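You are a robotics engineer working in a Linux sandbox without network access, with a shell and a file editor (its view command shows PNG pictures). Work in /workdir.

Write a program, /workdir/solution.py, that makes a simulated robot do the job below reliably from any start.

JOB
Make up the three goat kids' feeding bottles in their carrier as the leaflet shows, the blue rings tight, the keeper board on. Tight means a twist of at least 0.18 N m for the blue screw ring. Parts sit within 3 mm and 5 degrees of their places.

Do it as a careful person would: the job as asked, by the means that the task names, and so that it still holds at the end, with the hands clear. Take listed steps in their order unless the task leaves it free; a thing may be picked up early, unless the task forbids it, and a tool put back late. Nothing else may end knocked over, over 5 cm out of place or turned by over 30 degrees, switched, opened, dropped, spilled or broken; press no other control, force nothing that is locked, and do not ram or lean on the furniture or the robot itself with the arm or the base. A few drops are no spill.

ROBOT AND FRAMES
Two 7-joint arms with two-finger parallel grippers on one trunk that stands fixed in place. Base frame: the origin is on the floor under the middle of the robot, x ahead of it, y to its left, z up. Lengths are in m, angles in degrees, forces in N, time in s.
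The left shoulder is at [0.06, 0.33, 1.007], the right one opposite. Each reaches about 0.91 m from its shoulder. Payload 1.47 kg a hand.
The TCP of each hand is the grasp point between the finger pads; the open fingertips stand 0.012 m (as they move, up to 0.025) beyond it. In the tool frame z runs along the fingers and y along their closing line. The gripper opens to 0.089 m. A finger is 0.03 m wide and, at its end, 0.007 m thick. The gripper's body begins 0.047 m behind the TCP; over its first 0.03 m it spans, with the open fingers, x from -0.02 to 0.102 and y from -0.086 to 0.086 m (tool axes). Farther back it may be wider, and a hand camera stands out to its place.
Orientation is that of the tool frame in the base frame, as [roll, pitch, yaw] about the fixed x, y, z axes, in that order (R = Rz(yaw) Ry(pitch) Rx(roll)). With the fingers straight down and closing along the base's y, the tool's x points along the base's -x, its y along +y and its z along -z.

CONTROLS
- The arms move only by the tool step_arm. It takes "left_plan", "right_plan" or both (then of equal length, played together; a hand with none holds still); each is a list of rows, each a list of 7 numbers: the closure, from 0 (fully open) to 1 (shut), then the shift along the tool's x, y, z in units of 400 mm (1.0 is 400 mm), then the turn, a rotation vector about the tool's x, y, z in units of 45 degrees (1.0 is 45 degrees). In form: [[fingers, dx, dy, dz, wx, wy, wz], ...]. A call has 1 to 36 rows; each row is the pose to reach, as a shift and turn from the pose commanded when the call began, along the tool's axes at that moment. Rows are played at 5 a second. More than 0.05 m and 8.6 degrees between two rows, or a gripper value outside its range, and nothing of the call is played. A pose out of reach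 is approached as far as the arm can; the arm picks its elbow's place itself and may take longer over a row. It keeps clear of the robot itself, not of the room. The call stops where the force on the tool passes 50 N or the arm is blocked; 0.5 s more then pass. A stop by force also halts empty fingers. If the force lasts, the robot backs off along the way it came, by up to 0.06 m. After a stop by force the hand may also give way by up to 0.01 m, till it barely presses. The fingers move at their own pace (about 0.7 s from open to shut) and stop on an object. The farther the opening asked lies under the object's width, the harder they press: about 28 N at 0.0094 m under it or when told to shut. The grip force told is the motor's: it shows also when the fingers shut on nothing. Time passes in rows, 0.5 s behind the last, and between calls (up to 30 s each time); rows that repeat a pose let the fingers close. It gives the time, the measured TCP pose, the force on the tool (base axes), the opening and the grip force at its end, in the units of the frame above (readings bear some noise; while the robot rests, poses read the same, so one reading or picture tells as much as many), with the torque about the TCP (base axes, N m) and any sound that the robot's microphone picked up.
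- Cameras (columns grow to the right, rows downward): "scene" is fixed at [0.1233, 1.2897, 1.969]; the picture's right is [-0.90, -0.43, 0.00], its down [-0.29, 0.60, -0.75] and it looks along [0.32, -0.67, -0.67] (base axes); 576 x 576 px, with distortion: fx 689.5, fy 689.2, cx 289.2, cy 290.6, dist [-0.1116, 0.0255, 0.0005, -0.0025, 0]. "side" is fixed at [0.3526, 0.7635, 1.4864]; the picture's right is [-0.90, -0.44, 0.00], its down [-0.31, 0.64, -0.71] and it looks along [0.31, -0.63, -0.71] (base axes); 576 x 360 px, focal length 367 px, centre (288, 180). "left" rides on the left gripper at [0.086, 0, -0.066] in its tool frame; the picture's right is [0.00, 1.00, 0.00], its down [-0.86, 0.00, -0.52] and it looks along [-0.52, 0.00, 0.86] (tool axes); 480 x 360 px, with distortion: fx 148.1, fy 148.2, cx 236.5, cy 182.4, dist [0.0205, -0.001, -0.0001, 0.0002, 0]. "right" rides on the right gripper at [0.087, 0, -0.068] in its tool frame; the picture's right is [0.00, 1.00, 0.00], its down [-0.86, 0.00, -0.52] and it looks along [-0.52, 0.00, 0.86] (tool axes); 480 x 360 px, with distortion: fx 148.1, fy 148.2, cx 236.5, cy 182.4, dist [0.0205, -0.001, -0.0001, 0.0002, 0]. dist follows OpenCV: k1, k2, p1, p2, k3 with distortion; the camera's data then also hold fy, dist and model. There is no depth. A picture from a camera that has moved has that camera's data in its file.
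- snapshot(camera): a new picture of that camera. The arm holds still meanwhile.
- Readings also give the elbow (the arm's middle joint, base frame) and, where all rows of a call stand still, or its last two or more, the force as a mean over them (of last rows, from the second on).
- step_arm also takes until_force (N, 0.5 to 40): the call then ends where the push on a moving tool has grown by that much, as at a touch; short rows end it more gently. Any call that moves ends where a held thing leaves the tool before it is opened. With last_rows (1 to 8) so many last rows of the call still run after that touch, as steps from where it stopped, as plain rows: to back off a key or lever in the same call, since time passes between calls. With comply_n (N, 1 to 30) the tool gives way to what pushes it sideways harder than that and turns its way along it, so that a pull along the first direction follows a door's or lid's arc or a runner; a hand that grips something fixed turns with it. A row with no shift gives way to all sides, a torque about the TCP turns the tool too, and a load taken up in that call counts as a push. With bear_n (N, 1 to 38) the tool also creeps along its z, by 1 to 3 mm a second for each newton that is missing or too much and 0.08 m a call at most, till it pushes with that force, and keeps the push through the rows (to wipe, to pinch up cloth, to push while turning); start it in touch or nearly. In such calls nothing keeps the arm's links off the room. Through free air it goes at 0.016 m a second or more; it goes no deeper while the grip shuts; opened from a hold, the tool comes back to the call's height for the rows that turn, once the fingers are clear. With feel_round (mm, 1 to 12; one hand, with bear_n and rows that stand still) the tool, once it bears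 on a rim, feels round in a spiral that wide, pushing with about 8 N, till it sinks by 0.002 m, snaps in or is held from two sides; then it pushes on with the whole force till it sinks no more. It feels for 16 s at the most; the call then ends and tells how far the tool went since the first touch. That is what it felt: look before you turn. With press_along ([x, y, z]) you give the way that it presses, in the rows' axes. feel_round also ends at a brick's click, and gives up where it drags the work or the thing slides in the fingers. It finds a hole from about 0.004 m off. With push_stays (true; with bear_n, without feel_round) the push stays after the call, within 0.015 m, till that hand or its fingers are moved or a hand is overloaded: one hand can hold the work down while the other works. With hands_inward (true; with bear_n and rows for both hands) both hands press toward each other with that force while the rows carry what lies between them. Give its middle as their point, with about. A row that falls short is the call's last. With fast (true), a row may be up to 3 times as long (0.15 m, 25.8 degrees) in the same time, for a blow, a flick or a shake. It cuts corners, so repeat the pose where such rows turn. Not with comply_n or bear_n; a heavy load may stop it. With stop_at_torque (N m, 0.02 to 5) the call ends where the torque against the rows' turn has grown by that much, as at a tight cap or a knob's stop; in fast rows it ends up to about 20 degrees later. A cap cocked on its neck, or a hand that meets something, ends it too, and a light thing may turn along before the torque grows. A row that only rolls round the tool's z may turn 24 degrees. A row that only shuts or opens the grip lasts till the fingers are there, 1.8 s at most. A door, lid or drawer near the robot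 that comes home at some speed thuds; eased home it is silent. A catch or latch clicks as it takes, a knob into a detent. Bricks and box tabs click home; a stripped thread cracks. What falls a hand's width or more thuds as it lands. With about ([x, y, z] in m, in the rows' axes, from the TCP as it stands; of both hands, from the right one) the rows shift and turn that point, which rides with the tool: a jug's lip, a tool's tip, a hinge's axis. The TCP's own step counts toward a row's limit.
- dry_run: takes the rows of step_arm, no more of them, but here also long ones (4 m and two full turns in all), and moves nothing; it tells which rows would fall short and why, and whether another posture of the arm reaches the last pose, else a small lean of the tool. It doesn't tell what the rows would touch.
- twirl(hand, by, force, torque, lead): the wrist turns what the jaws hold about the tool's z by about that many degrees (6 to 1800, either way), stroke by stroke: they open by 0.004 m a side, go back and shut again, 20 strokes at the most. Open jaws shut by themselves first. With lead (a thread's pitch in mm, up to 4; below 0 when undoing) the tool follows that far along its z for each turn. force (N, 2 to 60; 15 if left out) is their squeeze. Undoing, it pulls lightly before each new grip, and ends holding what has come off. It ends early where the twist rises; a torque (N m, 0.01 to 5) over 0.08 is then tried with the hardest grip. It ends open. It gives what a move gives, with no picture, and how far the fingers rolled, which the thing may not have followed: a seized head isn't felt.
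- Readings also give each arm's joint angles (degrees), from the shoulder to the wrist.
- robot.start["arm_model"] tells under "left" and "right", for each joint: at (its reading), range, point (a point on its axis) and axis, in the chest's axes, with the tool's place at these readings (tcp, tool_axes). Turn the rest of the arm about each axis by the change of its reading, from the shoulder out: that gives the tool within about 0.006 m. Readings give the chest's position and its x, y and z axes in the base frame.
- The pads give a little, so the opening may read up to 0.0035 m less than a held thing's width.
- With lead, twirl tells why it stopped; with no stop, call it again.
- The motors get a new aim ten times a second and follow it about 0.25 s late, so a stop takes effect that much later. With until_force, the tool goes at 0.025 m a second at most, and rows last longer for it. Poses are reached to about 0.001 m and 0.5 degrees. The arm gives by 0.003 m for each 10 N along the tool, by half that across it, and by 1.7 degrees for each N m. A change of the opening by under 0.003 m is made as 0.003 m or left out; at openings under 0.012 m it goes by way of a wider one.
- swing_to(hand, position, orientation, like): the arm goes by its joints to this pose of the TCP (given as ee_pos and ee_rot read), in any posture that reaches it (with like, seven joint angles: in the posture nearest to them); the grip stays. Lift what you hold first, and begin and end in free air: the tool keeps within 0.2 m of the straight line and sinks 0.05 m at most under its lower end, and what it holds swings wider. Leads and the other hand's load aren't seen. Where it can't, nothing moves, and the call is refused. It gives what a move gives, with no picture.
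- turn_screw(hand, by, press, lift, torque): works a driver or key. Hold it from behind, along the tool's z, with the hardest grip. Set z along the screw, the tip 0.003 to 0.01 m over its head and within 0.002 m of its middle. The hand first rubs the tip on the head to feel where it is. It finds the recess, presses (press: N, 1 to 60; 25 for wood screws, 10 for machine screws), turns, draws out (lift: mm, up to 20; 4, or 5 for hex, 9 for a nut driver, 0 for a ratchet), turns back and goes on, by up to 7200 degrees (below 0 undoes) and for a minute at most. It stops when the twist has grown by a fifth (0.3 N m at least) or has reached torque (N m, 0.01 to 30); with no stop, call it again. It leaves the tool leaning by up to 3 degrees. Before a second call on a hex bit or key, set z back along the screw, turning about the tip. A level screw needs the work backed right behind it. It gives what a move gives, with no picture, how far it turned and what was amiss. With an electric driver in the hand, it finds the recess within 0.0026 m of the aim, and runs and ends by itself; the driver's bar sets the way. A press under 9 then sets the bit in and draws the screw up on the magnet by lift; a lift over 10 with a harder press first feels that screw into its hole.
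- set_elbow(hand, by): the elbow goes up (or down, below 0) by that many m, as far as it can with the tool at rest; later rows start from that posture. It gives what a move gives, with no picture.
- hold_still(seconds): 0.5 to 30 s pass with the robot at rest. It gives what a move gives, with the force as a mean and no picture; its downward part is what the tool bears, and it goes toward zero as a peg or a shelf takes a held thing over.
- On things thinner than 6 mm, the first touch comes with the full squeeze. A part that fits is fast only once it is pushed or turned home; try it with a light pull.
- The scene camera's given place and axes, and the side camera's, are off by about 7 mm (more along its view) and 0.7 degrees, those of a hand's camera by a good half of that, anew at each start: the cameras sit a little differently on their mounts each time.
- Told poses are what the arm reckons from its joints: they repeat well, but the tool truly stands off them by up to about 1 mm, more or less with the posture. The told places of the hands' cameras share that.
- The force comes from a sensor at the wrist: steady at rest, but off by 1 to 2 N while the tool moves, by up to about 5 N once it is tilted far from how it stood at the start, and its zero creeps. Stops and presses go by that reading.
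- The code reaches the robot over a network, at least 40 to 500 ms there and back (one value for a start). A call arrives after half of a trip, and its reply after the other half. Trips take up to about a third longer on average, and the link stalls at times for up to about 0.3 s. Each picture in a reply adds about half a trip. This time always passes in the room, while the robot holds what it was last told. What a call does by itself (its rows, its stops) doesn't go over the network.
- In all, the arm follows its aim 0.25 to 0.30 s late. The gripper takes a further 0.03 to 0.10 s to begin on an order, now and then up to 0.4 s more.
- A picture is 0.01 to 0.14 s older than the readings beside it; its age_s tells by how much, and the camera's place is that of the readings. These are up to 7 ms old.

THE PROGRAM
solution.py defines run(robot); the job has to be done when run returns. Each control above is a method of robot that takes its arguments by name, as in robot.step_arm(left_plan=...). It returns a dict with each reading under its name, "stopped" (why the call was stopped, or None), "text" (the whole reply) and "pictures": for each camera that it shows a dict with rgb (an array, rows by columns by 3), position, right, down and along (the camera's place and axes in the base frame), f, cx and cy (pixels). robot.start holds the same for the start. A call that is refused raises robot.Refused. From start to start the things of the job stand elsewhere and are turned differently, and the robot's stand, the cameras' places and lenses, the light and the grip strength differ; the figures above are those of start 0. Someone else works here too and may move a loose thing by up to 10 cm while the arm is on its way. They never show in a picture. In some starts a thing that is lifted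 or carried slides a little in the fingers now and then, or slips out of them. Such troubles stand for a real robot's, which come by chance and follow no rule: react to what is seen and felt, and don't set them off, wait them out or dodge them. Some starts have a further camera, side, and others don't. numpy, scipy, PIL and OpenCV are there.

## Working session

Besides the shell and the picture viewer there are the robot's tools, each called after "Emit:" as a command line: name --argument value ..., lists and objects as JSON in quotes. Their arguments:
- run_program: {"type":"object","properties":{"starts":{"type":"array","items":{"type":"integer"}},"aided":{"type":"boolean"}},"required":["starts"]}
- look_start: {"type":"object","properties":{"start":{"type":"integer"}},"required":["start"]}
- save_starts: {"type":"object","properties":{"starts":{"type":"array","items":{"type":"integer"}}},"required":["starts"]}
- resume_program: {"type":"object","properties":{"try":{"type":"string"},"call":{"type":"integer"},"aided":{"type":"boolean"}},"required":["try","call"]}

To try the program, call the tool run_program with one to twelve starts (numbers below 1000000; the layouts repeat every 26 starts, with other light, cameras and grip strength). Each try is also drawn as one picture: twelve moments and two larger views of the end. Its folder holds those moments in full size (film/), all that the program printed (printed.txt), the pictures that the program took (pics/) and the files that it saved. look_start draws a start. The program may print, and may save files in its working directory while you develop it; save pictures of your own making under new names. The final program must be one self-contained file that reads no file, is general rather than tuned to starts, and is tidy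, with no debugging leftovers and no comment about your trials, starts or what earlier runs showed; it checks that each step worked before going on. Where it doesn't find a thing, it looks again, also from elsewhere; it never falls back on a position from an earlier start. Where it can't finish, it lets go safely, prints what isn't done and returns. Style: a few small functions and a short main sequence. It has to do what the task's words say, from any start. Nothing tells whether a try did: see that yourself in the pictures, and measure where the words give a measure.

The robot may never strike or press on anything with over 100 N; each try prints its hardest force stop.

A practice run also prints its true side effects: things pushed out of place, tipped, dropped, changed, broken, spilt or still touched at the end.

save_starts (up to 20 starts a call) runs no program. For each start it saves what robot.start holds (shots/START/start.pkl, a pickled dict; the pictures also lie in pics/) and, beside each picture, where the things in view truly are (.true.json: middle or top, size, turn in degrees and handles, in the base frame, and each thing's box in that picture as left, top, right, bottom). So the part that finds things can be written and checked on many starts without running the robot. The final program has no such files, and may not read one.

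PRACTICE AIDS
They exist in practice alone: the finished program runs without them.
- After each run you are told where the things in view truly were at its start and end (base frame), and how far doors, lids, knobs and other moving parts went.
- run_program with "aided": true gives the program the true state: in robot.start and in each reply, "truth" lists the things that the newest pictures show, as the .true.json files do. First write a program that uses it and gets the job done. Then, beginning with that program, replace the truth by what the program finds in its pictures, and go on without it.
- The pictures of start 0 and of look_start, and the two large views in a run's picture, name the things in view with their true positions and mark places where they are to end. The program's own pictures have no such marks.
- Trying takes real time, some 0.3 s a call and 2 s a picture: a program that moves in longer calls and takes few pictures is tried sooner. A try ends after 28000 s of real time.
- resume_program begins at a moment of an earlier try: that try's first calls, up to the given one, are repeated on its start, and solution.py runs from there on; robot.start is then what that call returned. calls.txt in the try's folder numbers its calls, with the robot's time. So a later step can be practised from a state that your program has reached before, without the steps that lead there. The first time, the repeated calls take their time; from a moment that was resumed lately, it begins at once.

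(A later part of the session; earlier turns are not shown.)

View /workdir/tmp/show.png

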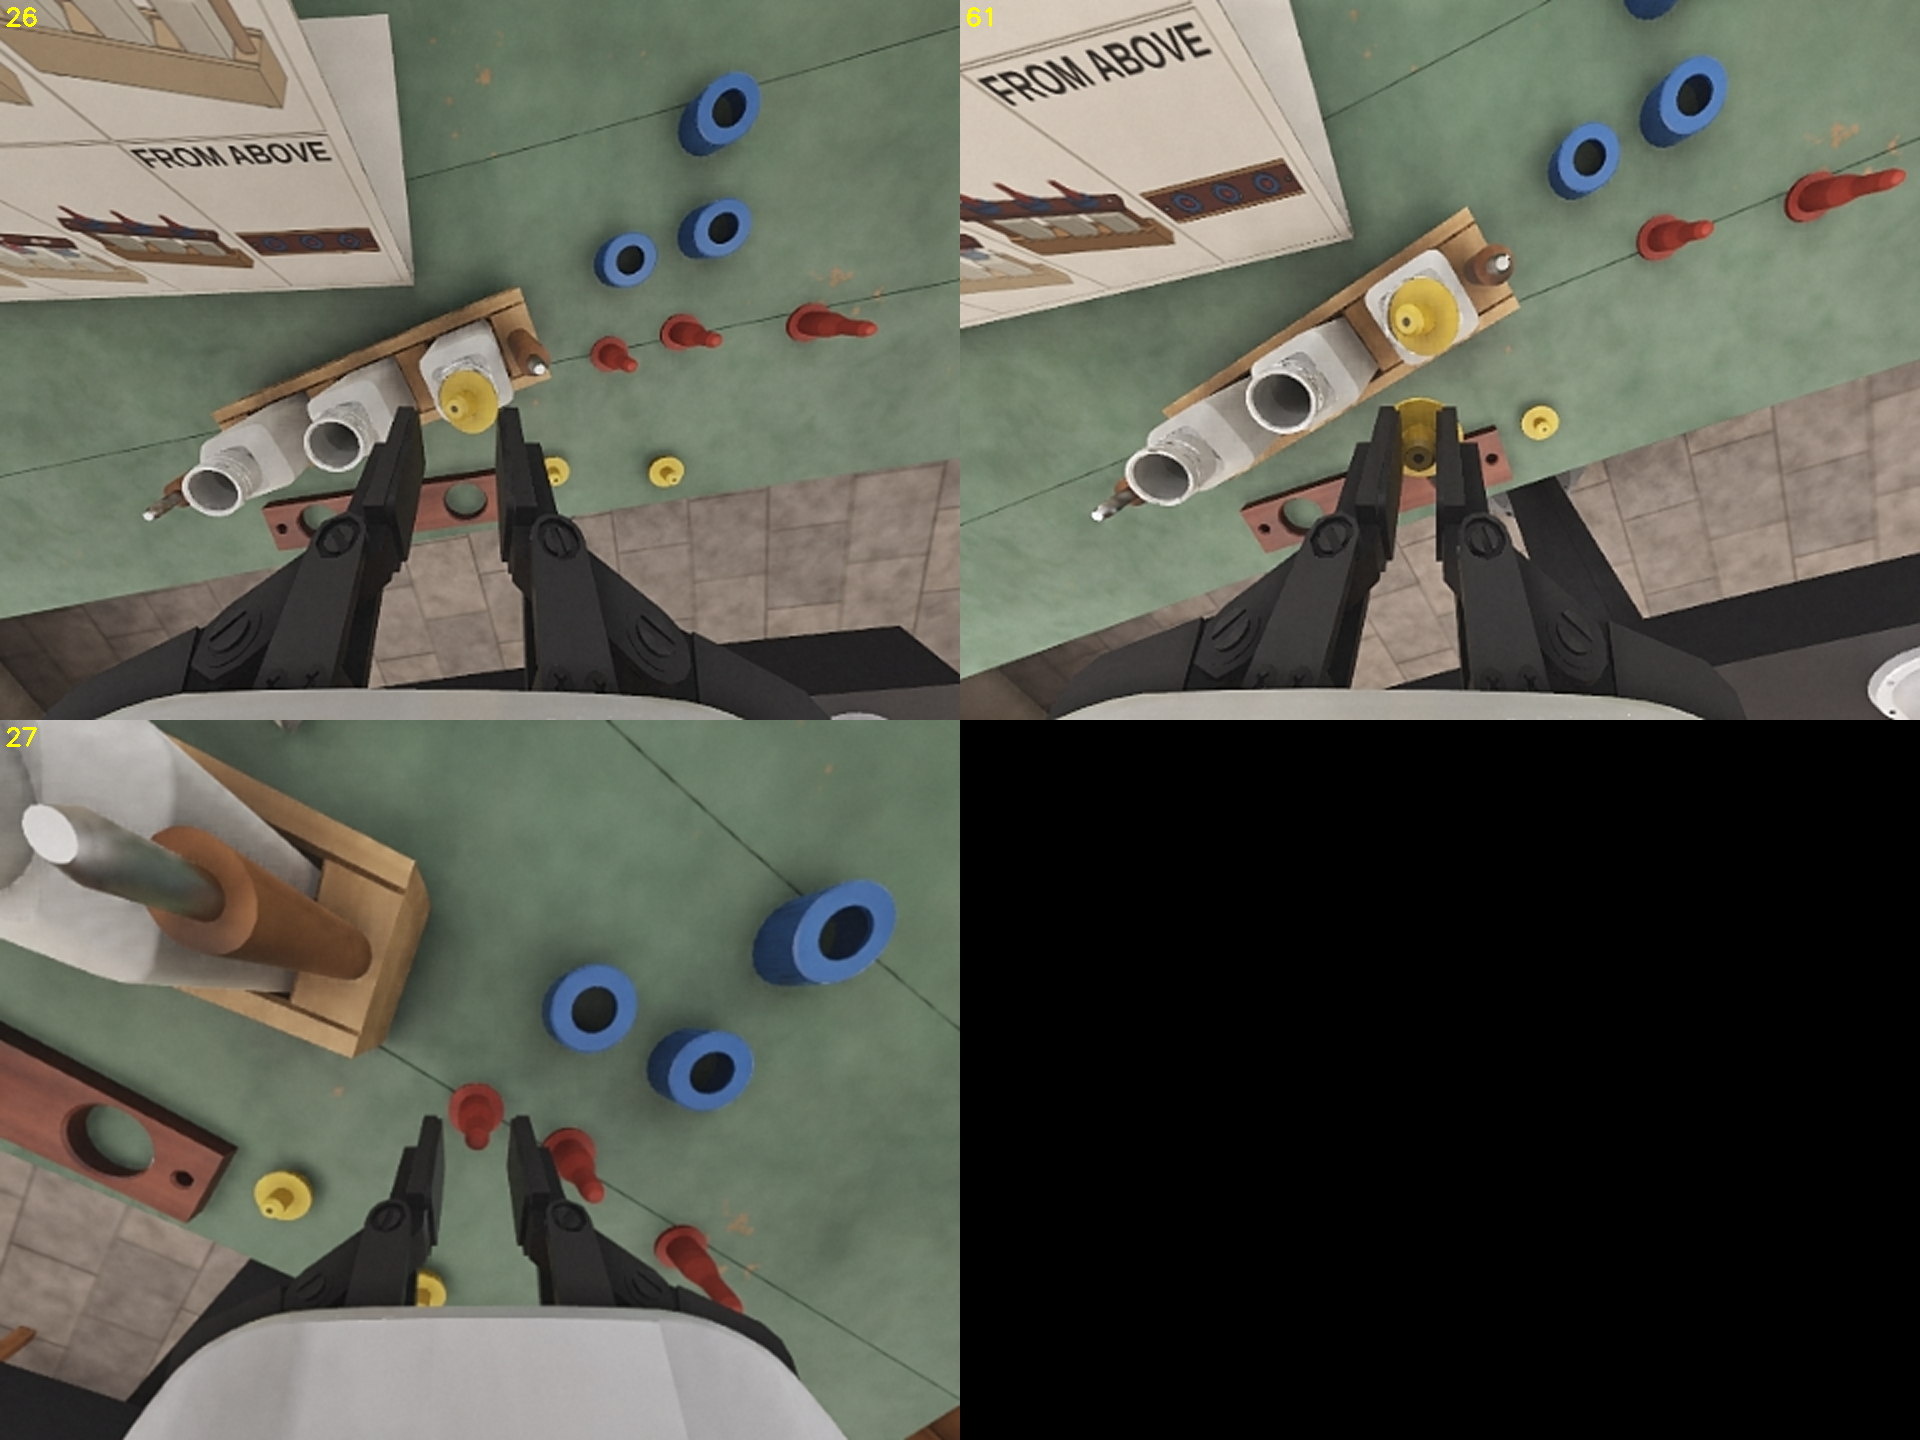

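```bash
cd /workdir; cat src/c_view.py; cat src/f_plan.py; cat dev/vlib.py | head -50
```

```text
# ---------------------------------------------------------------- pictures

class View:
    """A picture of a hand camera, in colours relative to the green table's.

    mount is the camera's shift and turn on its bracket."""

    def __init__(self, picture, mount, p, R, opening):
        self.picture, self.mount, self.p, self.R, self.opening = picture, mount, p, R, opening
        rgb = cv2.GaussianBlur(picture['rgb'].astype(np.float32), (0, 0), 0.7)
        greenness = rgb[..., 1] - np.maximum(rgb[..., 0], rgb[..., 2])
        self.rgb = rgb / np.median(rgb[greenness >= np.percentile(greenness, 88)], 0)
        self.told_axes = np.array([picture['right'], picture['down'], picture['along']])

    def coloured_like(self, kind):
        red, green, blue = np.log(self.rgb + 0.03).transpose(2, 0, 1)
        u, v, tolerance = HUE[kind]
        bright = green > (-0.3 if kind == 'bottle' else -3)
        return np.float32(bright & (np.hypot(red - green - u, blue - green - v) < tolerance))

    @property
    def eye(self):
        return self.picture['position'] + self.mount[:3] @ self.told_axes

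    def project(self, points, limit=2.5):
        pic = self.picture
        d = (points - self.eye) @ (self.told_axes.T @ Rotation.from_rotvec(self.mount[3:]).as_matrix())
        x, y = (np.clip(d[..., k] / np.maximum(d[..., 2], 1e-3), -limit, limit) for k in (0, 1))
        k1, k2, p1, p2, k3 = pic['dist']
        r = np.minimum(x * x + y * y, 12.5)
        grow = 1 + r * (k1 + r * (k2 + r * k3))
        return np.stack([pic['cx'] + pic['f'] * (x * grow + 2 * p1 * x * y + p2 * (r + 2 * x * x)),
                         pic['cy'] + pic['fy'] * (y * grow + 2 * p2 * x * y + p1 * (r + 2 * y * y))], -1)

    def paint(self, image, points, value):
        """Fill in as much of a convex piece as lies in front of the camera."""
        depth = (points - self.eye) @ self.told_axes[2:].T - 0.015
        front = depth[:, 0] > 0
        if front.any():
            near, far = points[front, None], points[~front]
            cuts = near + (far - near) * depth[front, None] / (depth[front, None] - depth[~front])
            pixels = self.project(np.vstack([points[front], cuts.reshape(-1, 3)]), limit=200)
            cv2.fillConvexPoly(image, cv2.convexHull(np.int32(pixels * 16)), value, shift=4)

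    def cover(self, things):
        """For each pixel, the height of the tallest known thing in it; the gripper counts as infinite."""
        image = np.zeros(self.rgb.shape[:2], np.float32)
        pieces = [t.at(np.vstack(s)) for t in things for s in SOLIDS[t.kind]]
        for points in sorted(pieces, key=lambda s: s[:, 2].max()):
            self.paint(image, points, float(points[:, 2].max()))
        inner, tip = self.opening / 2, fingertip(self.opening)
        for side in (-1, 1):
            pad = [(x, side * (inner + y), tip + z) for x in (-.015, .015)
                   for y, z in ((0, 0), (.007, 0), (.0085, -.008), (0, -.045), (.0085, -.045))]
            link = [(x, side * y, z) for x in (-.016, .016) for y, z in (
                (inner + .004, tip - .036), (inner + .017, tip - .036), (.02, -.06), (.3 * inner + .055, -.06))]
            for piece in (pad, link):
                self.paint(image, self.p + np.array(piece) @ self.R.T, 9.0)
        image[288:] = 9.0
        return cv2.dilate(image, np.ones((3, 3)))


def sample(image, pixels, outside=0.0):
    shape = pixels.shape[:-1] + image.shape[2:]
    if not pixels.size:
        return np.zeros(shape)
    grid = np.float32(pixels).reshape(len(pixels), -1, 2)
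    return cv2.remap(image, grid, None, cv2.INTER_LINEAR, borderValue=(outside,) * 3).reshape(shape)


def trace(view, points):
    """Places about 2 pixels apart on a convex piece's outline, with their outward normals."""
    pixels = np.float32(view.project(points))
    order = cv2.convexHull(pixels, returnPoints=False)[:, 0]
    corners, pixels = points[order], pixels[order]
    steps = np.roll(pixels, -1, 0) - pixels
    lengths = np.hypot(*steps.T) + 1e-6
    run = np.concatenate([[0], np.cumsum(lengths)])
    along = np.arange(0, run[-1], max(2.0, run[-1] / 300))
    k = np.searchsorted(run, along, 'right') - 1
    share = ((along - run[k]) / lengths[k])[:, None]
    places = corners[k] + share * (np.roll(corners, -1, 0) - corners)[k]
    return places, np.column_stack([steps[k, 1], -steps[k, 0]]) / lengths[k, None]


def outlines(view, thing, cover):
    """Places on the thing's visible edges, and the normals that point off it."""
    pieces = [trace(view, thing.at(np.vstack(s))) for s in SOLIDS[thing.kind]]
    places, normals = map(np.vstack, zip(*pieces))
    pixels, owner = view.project(places), np.repeat(range(len(pieces)), [len(n) for _, n in pieces])
    outer = np.all([(owner == k) | ((pixels @ n.T - (pixels[owner == k] * n).sum(1)).max(1) >= 0)
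                    for k, (_, n) in enumerate(pieces)], 0)
    places, normals = places[outer], normals[outer]
    for rim in OPENINGS.get(thing.kind, []):
        more, outward = trace(view, thing.at(rim))
        places, normals = np.vstack([places, more]), np.vstack([normals, -outward])
    visible = sample(cover, view.project(places), 9.0) < places[:, 2] + 0.001
    return places[visible], normals[visible]


def edge_offsets(view, places, normals, kind, reach):
    """How far along each normal the picture's nearest strong edge lies (NaN for none)."""
    steps = np.arange(-reach - 1, reach + 1.1, 0.5)
    pixels = view.project(places)[:, None] + normals[:, None] * steps[:, None]
    profile = sample(view.rgb, pixels, np.nan) @ CHANNEL[kind]
    drop = np.nan_to_num(profile[:, :-2] - profile[:, 2:])
    before, here, after = drop[:, :-2], drop[:, 1:-1], drop[:, 2:]
    steps = steps[2:-2]
    peaks = np.where((here >= before) & (here > after) & (here > 0.03), here, 0)
    best = np.arange(len(places)), np.argmax(peaks / (1 + (steps / reach) ** 2), 1)
    shift = 0.25 * (after - before)[best] / np.maximum((2 * here - before - after)[best], 1e-6)
    return np.where(peaks[best] > 0, steps[best[1]] + shift, np.nan)


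def edge_equations(view, thing, cover, reach, pivot):
    """Edge offsets (in pixels or mm, whichever is coarser), and their slopes by pose and mount."""
    places, normals = outlines(view, thing, cover)
    if not len(places):
        return np.zeros((0, 13))
    slopes = view.project(places + 1e-4 * np.eye(3)[:, None]) - view.project(places)
    g = (slopes * normals).sum(-1).T / 1e-4
    rows = np.column_stack([edge_offsets(view, places, normals, thing.kind, reach), g, np.cross(places - pivot, g),
                            -g @ view.told_axes.T, -np.cross(places - view.eye, g) @ view.told_axes.T])
    return rows / np.maximum(1, np.linalg.norm(g, axis=1) / 1000)[:, None]


# How far a fit may expect to shift (m) and turn (rad) a thing.
STANDING = (.05, .05, 1e-5, 1e-5, 1e-5, .5)
LYING = (.02, .02, .003, .2, .2, .5)
IN_HAND = (.0015, .0015, .005, .02, .02, .02)
ON_SEAT = (.004, .004, .006, .05, .05, .2)


def fit(things, views, others=(), freedom=STANDING, mount=False, reaches=(6, 4, 3, 2, 2, 2)):
    """Move the things (and the camera's mount) until their outlines lie on edges.

    Sets each thing's support: the share of its visible outline that met an edge."""
    size = 6 * len(things) + 6
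    spread = np.concatenate([np.tile(freedom, len(things)), np.repeat([.004, .007] if mount else [1e-6] * 2, 3)])
    moved = np.zeros(size)
    for reach in reaches:
        normal, right = np.diag(spread ** -2.0), -moved / spread ** 2
        for k, thing in enumerate(things):
            riders = thing.riders
            scene = [*things, *others, *riders]
            rows = np.vstack([edge_equations(v, part, v.cover([t for t in scene if t is not part]), reach, thing.p)
                              for v in views for part in (thing, *riders)])
            thing.seen = len(rows)
            rows = rows[np.isfinite(rows[:, 0])]
            thing.support = np.clip(1.75 - abs(rows[:, 0]), 0, 1).sum() / max(thing.seen, 20)
            weighted = rows[:, 1:].T / (1 + (3 * rows[:, 0] / reach) ** 2)
            index = np.r_[6 * k:6 * k + 6, size - 6:size]
            normal[np.ix_(index, index)] += weighted @ rows[:, 1:]
            right[index] += weighted @ rows[:, 0]
        step = np.linalg.solve(normal, right)
        moved += step
        for thing, change in zip(things, step.reshape(-1, 6)):
            thing.p, thing.R = thing.p + change[:3], Rotation.from_rotvec(change[3:]).as_matrix() @ thing.R
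        if mount:
            views[0].mount += step[-6:]


# ---------------------------------------------------------------- grasps

# Per kind: height of the lowest fingertip corner over the foot, and the width that the jaws close on.
GRIPS = {'bottle': (.102, .0352), 'valve': (.0115, .014), 'teat': (.024, .0115), 'ring': (.009, .0435),
         'board': (.0015, .059)}
# Parts that have fallen over are taken by their widest section, which is this far from their foot.
WAISTS = {'bottle': .067, 'valve': .009, 'teat': .002, 'ring': .011}
JAW_GAP, HOVER, LEANS = 0.014, 0.045, range(-30, 61, 5)


def surface(stack):
    """Points about 7 mm apart on the sides of a piece."""
    runs = [np.concatenate([[0], np.cumsum(np.linalg.norm(np.roll(o, -1, 0) - o, axis=1))]) for o in stack]
    shares = np.linspace(0, 1, int(runs[0][-1] / 0.007) + 2)
    rims = [np.column_stack([np.interp(shares * run[-1], run, np.append(c, c[0])) for c in outline.T])
            for run, outline in zip(runs, stack)]
    walls = [np.linspace(a, b, int((b[0, 2] - a[0, 2]) / 0.007) + 2).reshape(-1, 3) for a, b in zip(rims, rims[1:])]
    return np.vstack(rims + walls)


PINS = [[disc(.0045, .1164, x), disc(.0045, .135, x)] for x in POSTS]
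SURFACES = {kind: np.vstack([surface(s) for s in stacks + PINS * (kind == 'carrier')])
            for kind, stacks in SOLIDS.items()}


def obstacles(things, near):
    points = np.vstack([t.at(SURFACES[t.kind]) for t in things])
    return points[np.linalg.norm((points - near)[:, :2], axis=1) < 0.28]


def clearance(points, p, R, opening):
    """The least distance from the points to the hand, which is taken as a few boxes."""
    inner, tip = opening / 2, fingertip(opening)
    boxes = np.array([(-.015, inner, tip - .007, .015, inner + .007, tip),
                      (-.015, inner, tip - .04, .015, inner + .013, tip - .007),
                      (-.018, inner, -.047, .018, inner + .025, tip - .036),
                      (-.015, 0, -.09, .015, .054 + .38 * opening, -.032 - .3 * opening),
                      (-.027, 0, -.09, .027, .052, -.047),
                      (.03, 0, -.11, .104, .018, -.052),
                      (-.06, 0, -.3, .05, .05, -.075)])
    local = (points - p) @ R
    local[:, 1] = abs(local[:, 1])
    gaps = np.maximum(np.maximum(boxes[:, None, :3] - local, local - boxes[:, None, 3:]), 0)
    return np.sqrt((gaps ** 2).sum(-1).min(initial=1))


def grip_width(thing):
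    return GRIPS[thing.kind][1] if thing.upright else np.ptp(thing.corners @ ahead(thing.pointing + 90))


def grip_point(thing, R):
    """Where the TCP has to be to grip the thing."""
    if thing.upright:
        corner = thing.p + UP * GRIPS[thing.kind][0]
    else:
        corner = thing.at((0, 0, WAISTS[thing.kind]))
        corner[2] = max(TABLE + 0.002, corner[2] - 0.011)
    tip = corner + UP * 0.015 * abs(R[2, 0]) + np.copysign(0.005, R[2, 0]) * ahead(heading_of(R))
    return tip - R[:, 2] * fingertip(grip_width(thing))


def awkwardness(arm, thing, heading, lean, points, gap=JAW_GAP):
    """A cost for gripping the thing in this way: infinite out of reach, over 100 for a collision."""
    R = pose(heading, lean)
    p = grip_point(thing, R)
    twist, spare = abs(heading - arm.bearing(thing.p)), arm.spare_reach(p + UP * HOVER, R)
    if twist > 100 or spare < 0.004:
        return np.inf
    room = clearance(points, p, R, grip_width(thing) + gap)
    return (100 * (room < 0.002) + 20 * max(0, 1 - room / 0.012) ** 2 + 10 * max(0, 1 - spare / 0.03) ** 2
            + (twist / 40) ** 2 + abs(lean - 10) / 5)


def best_tipping(held_R):
    """The least tilt to which the hand can bring a part that it holds with these axes, and the lean for it."""
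    return min((np.degrees(np.arccos(np.clip((pose(0, lean) @ held_R)[2, 2], -1, 1))), lean) for lean in LEANS)
import pickle, sys, time, glob
sys.path.insert(0,'/workdir/dev')
from mont import mont
exec(''.join(open(f).read() for f in sorted(glob.glob('/workdir/'+__import__('os').environ.get('SRC','src')+'/[a-f]_*.py'))))
KIND={'carrier':'carrier','feeding':'bottle','valve':'valve','teat':'teat','ring':'ring','keeper':'board'}
HALF={'carrier':.0675,'bottle':.059,'valve':.0114,'teat':.024,'ring':.011,'board':.006}
def kind_of(t): return next(v for k,v in KIND.items() if k in t['name'])
def from_truth(t):
    k=kind_of(t); T=Thing(k,np.subtract(t['centre'],[0,0,HALF[k]]),t['yaw']); T.tilt0=t['tilt']
    if abs(T.p[2]-TABLE)<.0012: T.p[2]=TABLE
    T.p0=T.p.copy(); T.yaw0=t['yaw']; return T
def load(run): return pickle.load(open(f'/workdir/runs/{run}/shots.pkl','rb'))
def view(s,mount): return View(s['pic'],mount,s['p'],s['R'],s['opening'])
def draw(v,things,others=(),k=3,box=None,cover=True):
    im=cv2.resize(v.picture['rgb'],None,fx=k,fy=k,interpolation=cv2.INTER_CUBIC)
    if cover:
        c=cv2.resize((v.cover([])>8).astype(np.uint8),None,fx=k,fy=k,interpolation=cv2.INTER_NEAREST)
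        im[(cv2.dilate(c,np.ones((3,3)))-c)>0]=(255,0,255)
    for t in things:
        places,normals=outlines(v,t,v.cover([u for u in (*things,*others) if u is not t]))
        if len(places):
            o=edge_offsets(v,places,normals,t.kind,2); px=v.project(places)
            for p,d in zip(px,o):
                cv2.circle(im,tuple(np.int32((p+.5)*k-.5)),1,(0,255,0) if abs(d)<1 else (255,255,0) if np.isfinite(d) else (255,0,0),-1)
    if box is not None: x,y,w,h=box; im=im[max(0,y*k):(y+h)*k,max(0,x*k):(x+w)*k]
    return im
np.set_printoptions(suppress=True,linewidth=160)
def parts(s): return [t for t in s['truth'] if any(k in t['name'] for k in KIND) and 'leaflet' not in t['name']]
```

```bash
cd /workdir; W=170 dev/brief 056_start12[0-689]; W=170 dev/brief 056_start13
```

```text
== runs/056_start120 13 done; passes 3; twists 0.31 0.30 0.33   829.9 END cpu 62
 797.5   DRAWN [0.561 0.122 0.74 ] [ 0.6 -0.4 -0.5]
 797.5   ROOM for board
== runs/056_start121 13 done; passes 3; twists 0.29 0.34 0.29   981.5 END cpu 57
 100.5   MOVED #19 side [0.731 0.537] by [-0.2 8.9] bottle e[-1.1 -0.8 -0.0] tilt0/0 y-1.0
== runs/056_start122 13 done; passes 3; twists 0.32 0.27 0.32   860.0 END cpu 61
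 198.4   MOVED #26 target [ 0.589 -0.092] by [20.6 -50.5] valve e[-0.2 -1.0 0.4] tilt0/0
 198.4 take #26 left False valve [ 0.589 -0.092  0.74 ] h-36 l15 open 0.0275
== runs/056_start123 13 done; passes 4; twists 0.45 0.26 0.27   906.3 END cpu 57
 314.4    SLIP? #45 teat e[-0.9 -0.0 -2.8] tilt0/0 open 0.0103
 878.1   DRAWN [0.574 0.184 0.74 ] [-0.1  0.   0.3]
 878.1   ROOM for board
== runs/056_start124 13 done; passes 2; twists 0.28 0.27 0.30   906.9 END cpu 63
 298.6   MOVED #38 target [ 0.606 -0.128] by [-60.0 22.3] teat e[6.2 -2.5 -0.0] tilt0/0
 298.6 take #38 left False teat [ 0.606 -0.128  0.74 ] h-39 l20 open 0.0252
 302.4   MOVED #39 target [ 0.573 -0.116] by [-33.1 12.2] teat e[-1.0 -0.3 -0.0] tilt0/0
 302.4 take #39 left False teat [ 0.573 -0.116  0.74 ] h-40 l15 open 0.0252
 873.9   DRAWN [0.554 0.141 0.74 ] [ 0.7 -0.1 -1.1]
 873.9   ROOM for board
== runs/056_start125 13 done; passes 3; twists 0.29 0.29 0.44   886.5 END cpu 60
 168.4   lower bottle short 19.1 lat [0.4 -1.1] stop True call 76 REJ
 375.4    SLIP? #47 teat e[0.7 0.8 2.4] tilt2/0 open 0.0092
== runs/056_start126 13 done; passes 2; twists 0.32 0.29 0.42   940.5 END cpu 58
== runs/056_start128 13 done; passes 5; twists 0.34 0.28 0.28  1251.6 END cpu 98
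 115.4    TEXT 46 fit_part/put_on/aim heard: thud
 115.4    TEXT 46 fit_part/put_on/aim stopped in row 8 (left hand): the held thing left the tool; the commanded pose is now the 
 115.4    DROP left [0.7205, 0.2325, 1.023] 0.0 bottle {'name': 'square feeding bottle', 'centre': [0.772, 0.362, 0.766], 'size': [0.052, 0.052, 0.118], 'yaw': 166.0, 'ti
 115.4 TROUBLE in aim the left arm stopped: stopped in row 8 (left hand): the held thing left the tool; the commanded pose is now the measured one call 48
 157.4   SEARCHED bottle e[-1.2 -1.0 0.5] tilt90/89 y16.5
 245.2    SLIP? #31 bottle e[-1.5 -1.2 1.5] tilt37/40 y1.7 open 0.0518
 249.2    SLIP? #32 bottle e[-3.2 -0.3 1.3] tilt37/37 y2.4 open 0.0518
 252.9    TEXT 107 fit_part/fetch/set_down/lower stopped in row 1 (left hand): the held thing left the tool; the commanded pose is now the 
 252.9    DROP left [0.6123, 0.4473, 0.8431] 0.0 bottle {'name': 'square feeding bottle', 'centre': [0.663, 0.458, 0.766], 'size': [0.052, 0.052, 0.118], 'yaw': 102.0, 't
 252.9 TROUBLE in lower the left arm stopped: stopped in row 1 (left hand): the held thing left the tool; the commanded pose is now the measured one call 109
 295.5   SEARCHED bottle e[-1.7 0.0 0.7] tilt90/88 y-40.9
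 392.2   SEARCHED bottle e[-1.2 -0.1 -0.0] tilt0/0 y-0.2
 420.9    SLIP? #57 bottle e[-0.2 0.5 3.7] tilt1/0 y2.0 open 0.0353
== runs/056_start129 13 done; passes 3; twists 0.30 0.43 0.35   812.0 END cpu 61
== runs/056_start130 13 done; passes 3; twists 0.31 0.32 0.36   835.4 END cpu 74
== runs/056_start131 13 done; passes 4; twists 0.31 0.28 0.27  1064.8 END cpu 64
```

```bash
cd /workdir; ls; wc -l src/*.py; cat dev/mk
```

```text
__pycache__
dev
pics
runs
shots
solution.py
src
start0
tmp
   16 src/a_head.py
  107 src/b_shapes.py
  162 src/c_view.py
  126 src/d_find.py
  120 src/e_arm.py
   78 src/f_plan.py
  478 src/g_job.py
 1087 total
#!/bin/bash
# dev/mk [h] : build solution.py (h = with the dev harness)
cd /workdir; cat src/*.py > solution.py; [ "$1" = h ] && cat dev/harness.py >> solution.py; python3 -m py_compile solution.py; wc -l solution.py
```

```bash
cd /workdir; cat src/a_head.py src/b_shapes.py src/c_view.py
```

```text
"""Make up three feeding bottles in their carrier: bottles, valves, teats, rings, keeper board.

Things are found by colour in the hand cameras and measured by fitting their outlines to edges.
The left arm assembles; the right arm passes it whatever it cannot take itself.
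"""
import copy
from contextlib import suppress
from itertools import product

import cv2
import numpy as np
from scipy.spatial import cKDTree
from scipy.spatial.transform import Rotation

UP = np.array([0.0, 0.0, 1.0])
TABLE, TABLE_EDGE = 0.74, 0.5


# ---------------------------------------------------------------- shapes

def disc(radius, z, x=0.0):
    a = np.linspace(0, 2 * np.pi, 32, endpoint=False)
    return np.column_stack([x + radius * np.cos(a), radius * np.sin(a), np.full(32, z)])


def slab(half_x, half_y, z, x=0.0, corner=0.0002):
    """A rectangle with rounded corners."""
    a = np.radians([q + d for q in (0, 90, 180, 270) for d in (0.01, 30, 60, 89.99)])
    xs = np.sign(np.cos(a)) * (half_x - corner) + corner * np.cos(a)
    ys = np.sign(np.sin(a)) * (half_y - corner) + corner * np.sin(a)
    return np.column_stack([x + xs, ys, np.full(16, z)])


SMALL = ('valve', 'teat', 'ring')
POCKETS, POSTS = (-0.084, 0.0, 0.084), (-0.128, 0.128)
# Height of each part's foot over the carrier's when it is home.
SEATS = {'bottle': .015, 'valve': .125, 'teat': .135, 'ring': .119, 'board': .116}
# Convex pieces of each kind, as stacks of outlines over the middle of its foot.
SOLIDS = {
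    'bottle': [[slab(.026, .026, .004, corner=.0083), slab(.026, .026, .0874, corner=.0083), disc(.0217, .097)],
               [disc(.0177, .097), disc(.0177, .118)]],
    'valve': [[disc(.0175, .0083), disc(.0175, .0102)], [disc(.008, .0102), disc(.007, .0225)],
              [disc(.0144, 0), disc(.0144, .0083)]],
    'teat': [[disc(.017, 0), disc(.017, .004)], [disc(.011, .004), disc(.011, .018), disc(.0065, .0296)],
             [disc(.006, .0296), disc(.0062, .043), disc(.0035, .0478)]],
    'ring': [[disc(.0214, 0), disc(.0214, .022)]],
    'board': [[slab(.1423, .0296, .011)]],
    'carrier': [[slab(.1418, .0389, .003), slab(.1418, .0389, .0522)]]
    + [[disc(.0096, .0522, x), disc(.0096, .1164, x)] for x in POSTS],
    'leaflet': [[slab(.209, .008, 0) - (0, .0875, 0)], [slab(.21, .0965, 0)],
                [slab(.21, .001, 0) - (0, .0955, 0), slab(.21, .001, .265) + (0, .028, 0)]]}
# Rims of the openings in their tops.
OPENINGS = {'bottle': [disc(.0147, .118)], 'ring': [disc(.0112, .022)],
            'board': [disc(.024, .011, x) for x in POCKETS],
            'carrier': [slab(.0266, .0268, .0495, x) for x in POCKETS]}
# CHANNEL is the mix of red, green and blue in which a kind stands out.
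# HUE is its log(red / green) and log(blue / green), and how far a pixel may be off them.
CHANNEL = {'bottle': (0, 0, 1), 'valve': (.5, .5, -1), 'teat': (1, -1, 0), 'ring': (-.5, -.5, 1),
           'board': (1, -1, 0), 'carrier': (1, 0, -1), 'leaflet': (2, -2, 0)}
HUE = {'bottle': (.17, .11, .06), 'valve': (.29, -.52, .28), 'teat': (.92, .01, .28), 'ring': (-.16, .51, .28),
       'board': (.49, .04, .14), 'carrier': (.4, -.16, .14), 'leaflet': (.21, .08, .1)}
YAWS = {'bottle': range(-125, -45, 15), 'board': range(-180, 0, 4), 'carrier': range(-180, 0, 4),
        'leaflet': range(-130, -49, 4)}


class Thing:
    """A part, with the middle of its foot and its axes in the base frame.

    The carrier's load lists the parts fitted so far, each as its kind and its place along the carrier."""

    def __init__(self, kind, p, yaw=0.0, load=()):
        self.kind, self.p, self.R, self.load = kind, np.array(p, float), turn_about(UP, yaw), list(load)

    @property
    def yaw(self):
        return heading_of(self.R)

    @property
    def tilt(self):
        return np.degrees(np.arccos(np.clip(self.R[2, 2], -1, 1)))

    @property
    def pointing(self):
        """The heading toward which its top is tilted."""
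        return np.degrees(np.arctan2(self.R[1, 2], self.R[0, 2]))

    @property
    def upright(self):
        return self.tilt < 20

    def at(self, points):
        return self.p + np.asarray(points) @ self.R.T

    @property
    def corners(self):
        return self.at(np.vstack([outline for stack in SOLIDS[self.kind] for outline in stack]))

    @property
    def middle(self):
        return (self.corners.min(0) + self.corners.max(0)) / 2

    def seated(self, kind, x):
        return Thing(kind, self.at((x, 0, SEATS[kind])), self.yaw)

    def bears(self, thing):
        return np.all(abs((thing.middle - self.p) @ self.R)[:2] < (0.14, 0.04))

    @property
    def riders(self):
        return [self.seated(*entry) for entry in self.load]


def turn_about(axis, degrees):
    return Rotation.from_rotvec(axis * degrees, degrees=True).as_matrix()


def heading_of(R):
    return np.degrees(np.arctan2(R[1, 0], R[0, 0]))


def fingertip(opening):
    """How far the fingertips stand beyond the TCP."""
    return 0.055 * np.sqrt(1 - (0.64 - (0.089 - opening) / 0.11) ** 2) - 0.0302


# ---------------------------------------------------------------- pictures

class View:
    """A picture of a hand camera, in colours relative to the green table's.

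    mount is the camera's shift and turn on its bracket."""

    def __init__(self, picture, mount, p, R, opening):
        self.picture, self.mount, self.p, self.R, self.opening = picture, mount, p, R, opening
        rgb = cv2.GaussianBlur(picture['rgb'].astype(np.float32), (0, 0), 0.7)
        greenness = rgb[..., 1] - np.maximum(rgb[..., 0], rgb[..., 2])
        self.rgb = rgb / np.median(rgb[greenness >= np.percentile(greenness, 88)], 0)
        self.told_axes = np.array([picture['right'], picture['down'], picture['along']])

    def coloured_like(self, kind):
        red, green, blue = np.log(self.rgb + 0.03).transpose(2, 0, 1)
        u, v, tolerance = HUE[kind]
        bright = green > (-0.3 if kind == 'bottle' else -3)
        return np.float32(bright & (np.hypot(red - green - u, blue - green - v) < tolerance))

    @property
    def eye(self):
        return self.picture['position'] + self.mount[:3] @ self.told_axes

    def project(self, points, limit=2.5):
        pic = self.picture
        d = (points - self.eye) @ (self.told_axes.T @ Rotation.from_rotvec(self.mount[3:]).as_matrix())
        x, y = (np.clip(d[..., k] / np.maximum(d[..., 2], 1e-3), -limit, limit) for k in (0, 1))
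        k1, k2, p1, p2, k3 = pic['dist']
        r = np.minimum(x * x + y * y, 12.5)
        grow = 1 + r * (k1 + r * (k2 + r * k3))
        return np.stack([pic['cx'] + pic['f'] * (x * grow + 2 * p1 * x * y + p2 * (r + 2 * x * x)),
                         pic['cy'] + pic['fy'] * (y * grow + 2 * p2 * x * y + p1 * (r + 2 * y * y))], -1)

    def paint(self, image, points, value):
        """Fill in as much of a convex piece as lies in front of the camera."""
        depth = (points - self.eye) @ self.told_axes[2:].T - 0.015
        front = depth[:, 0] > 0
        if front.any():
            near, far = points[front, None], points[~front]
            cuts = near + (far - near) * depth[front, None] / (depth[front, None] - depth[~front])
            pixels = self.project(np.vstack([points[front], cuts.reshape(-1, 3)]), limit=200)
            cv2.fillConvexPoly(image, cv2.convexHull(np.int32(pixels * 16)), value, shift=4)

    def cover(self, things):
        """For each pixel, the height of the tallest known thing in it; the gripper counts as infinite."""
        image = np.zeros(self.rgb.shape[:2], np.float32)
        pieces = [t.at(np.vstack(s)) for t in things for s in SOLIDS[t.kind]]
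        for points in sorted(pieces, key=lambda s: s[:, 2].max()):
            self.paint(image, points, float(points[:, 2].max()))
        inner, tip = self.opening / 2, fingertip(self.opening)
        for side in (-1, 1):
            pad = [(x, side * (inner + y), tip + z) for x in (-.015, .015)
                   for y, z in ((0, 0), (.007, 0), (.0085, -.008), (0, -.045), (.0085, -.045))]
            link = [(x, side * y, z) for x in (-.016, .016) for y, z in (
                (inner + .004, tip - .036), (inner + .017, tip - .036), (.02, -.06), (.3 * inner + .055, -.06))]
            for piece in (pad, link):
                self.paint(image, self.p + np.array(piece) @ self.R.T, 9.0)
        image[288:] = 9.0
        return cv2.dilate(image, np.ones((3, 3)))


def sample(image, pixels, outside=0.0):
    shape = pixels.shape[:-1] + image.shape[2:]
    if not pixels.size:
        return np.zeros(shape)
    grid = np.float32(pixels).reshape(len(pixels), -1, 2)
    return cv2.remap(image, grid, None, cv2.INTER_LINEAR, borderValue=(outside,) * 3).reshape(shape)


def trace(view, points):
    """Places about 2 pixels apart on a convex piece's outline, with their outward normals."""
    pixels = np.float32(view.project(points))
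    order = cv2.convexHull(pixels, returnPoints=False)[:, 0]
    corners, pixels = points[order], pixels[order]
    steps = np.roll(pixels, -1, 0) - pixels
    lengths = np.hypot(*steps.T) + 1e-6
    run = np.concatenate([[0], np.cumsum(lengths)])
    along = np.arange(0, run[-1], max(2.0, run[-1] / 300))
    k = np.searchsorted(run, along, 'right') - 1
    share = ((along - run[k]) / lengths[k])[:, None]
    places = corners[k] + share * (np.roll(corners, -1, 0) - corners)[k]
    return places, np.column_stack([steps[k, 1], -steps[k, 0]]) / lengths[k, None]


def outlines(view, thing, cover):
    """Places on the thing's visible edges, and the normals that point off it."""
    pieces = [trace(view, thing.at(np.vstack(s))) for s in SOLIDS[thing.kind]]
    places, normals = map(np.vstack, zip(*pieces))
    pixels, owner = view.project(places), np.repeat(range(len(pieces)), [len(n) for _, n in pieces])
    outer = np.all([(owner == k) | ((pixels @ n.T - (pixels[owner == k] * n).sum(1)).max(1) >= 0)
                    for k, (_, n) in enumerate(pieces)], 0)
    places, normals = places[outer], normals[outer]
    for rim in OPENINGS.get(thing.kind, []):
        more, outward = trace(view, thing.at(rim))
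        places, normals = np.vstack([places, more]), np.vstack([normals, -outward])
    visible = sample(cover, view.project(places), 9.0) < places[:, 2] + 0.001
    return places[visible], normals[visible]


def edge_offsets(view, places, normals, kind, reach):
    """How far along each normal the picture's nearest strong edge lies (NaN for none)."""
    steps = np.arange(-reach - 1, reach + 1.1, 0.5)
    pixels = view.project(places)[:, None] + normals[:, None] * steps[:, None]
    profile = sample(view.rgb, pixels, np.nan) @ CHANNEL[kind]
    drop = np.nan_to_num(profile[:, :-2] - profile[:, 2:])
    before, here, after = drop[:, :-2], drop[:, 1:-1], drop[:, 2:]
    steps = steps[2:-2]
    peaks = np.where((here >= before) & (here > after) & (here > 0.03), here, 0)
    best = np.arange(len(places)), np.argmax(peaks / (1 + (steps / reach) ** 2), 1)
    shift = 0.25 * (after - before)[best] / np.maximum((2 * here - before - after)[best], 1e-6)
    return np.where(peaks[best] > 0, steps[best[1]] + shift, np.nan)


def edge_equations(view, thing, cover, reach, pivot):
    """Edge offsets (in pixels or mm, whichever is coarser), and their slopes by pose and mount."""
    places, normals = outlines(view, thing, cover)
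    if not len(places):
        return np.zeros((0, 13))
    slopes = view.project(places + 1e-4 * np.eye(3)[:, None]) - view.project(places)
    g = (slopes * normals).sum(-1).T / 1e-4
    rows = np.column_stack([edge_offsets(view, places, normals, thing.kind, reach), g, np.cross(places - pivot, g),
                            -g @ view.told_axes.T, -np.cross(places - view.eye, g) @ view.told_axes.T])
    return rows / np.maximum(1, np.linalg.norm(g, axis=1) / 1000)[:, None]


# How far a fit may expect to shift (m) and turn (rad) a thing.
STANDING = (.05, .05, 1e-5, 1e-5, 1e-5, .5)
LYING = (.02, .02, .003, .2, .2, .5)
IN_HAND = (.0015, .0015, .005, .02, .02, .02)
ON_SEAT = (.004, .004, .006, .05, .05, .2)


def fit(things, views, others=(), freedom=STANDING, mount=False, reaches=(6, 4, 3, 2, 2, 2)):
    """Move the things (and the camera's mount) until their outlines lie on edges.

    Sets each thing's support: the share of its visible outline that met an edge."""
    size = 6 * len(things) + 6
    spread = np.concatenate([np.tile(freedom, len(things)), np.repeat([.004, .007] if mount else [1e-6] * 2, 3)])
    moved = np.zeros(size)
    for reach in reaches:
        normal, right = np.diag(spread ** -2.0), -moved / spread ** 2
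        for k, thing in enumerate(things):
            riders = thing.riders
            scene = [*things, *others, *riders]
            rows = np.vstack([edge_equations(v, part, v.cover([t for t in scene if t is not part]), reach, thing.p)
                              for v in views for part in (thing, *riders)])
            thing.seen = len(rows)
            rows = rows[np.isfinite(rows[:, 0])]
            thing.support = np.clip(1.75 - abs(rows[:, 0]), 0, 1).sum() / max(thing.seen, 20)
            weighted = rows[:, 1:].T / (1 + (3 * rows[:, 0] / reach) ** 2)
            index = np.r_[6 * k:6 * k + 6, size - 6:size]
            normal[np.ix_(index, index)] += weighted @ rows[:, 1:]
            right[index] += weighted @ rows[:, 0]
        step = np.linalg.solve(normal, right)
        moved += step
        for thing, change in zip(things, step.reshape(-1, 6)):
            thing.p, thing.R = thing.p + change[:3], Rotation.from_rotvec(change[3:]).as_matrix() @ thing.R
        if mount:
            views[0].mount += step[-6:]
```

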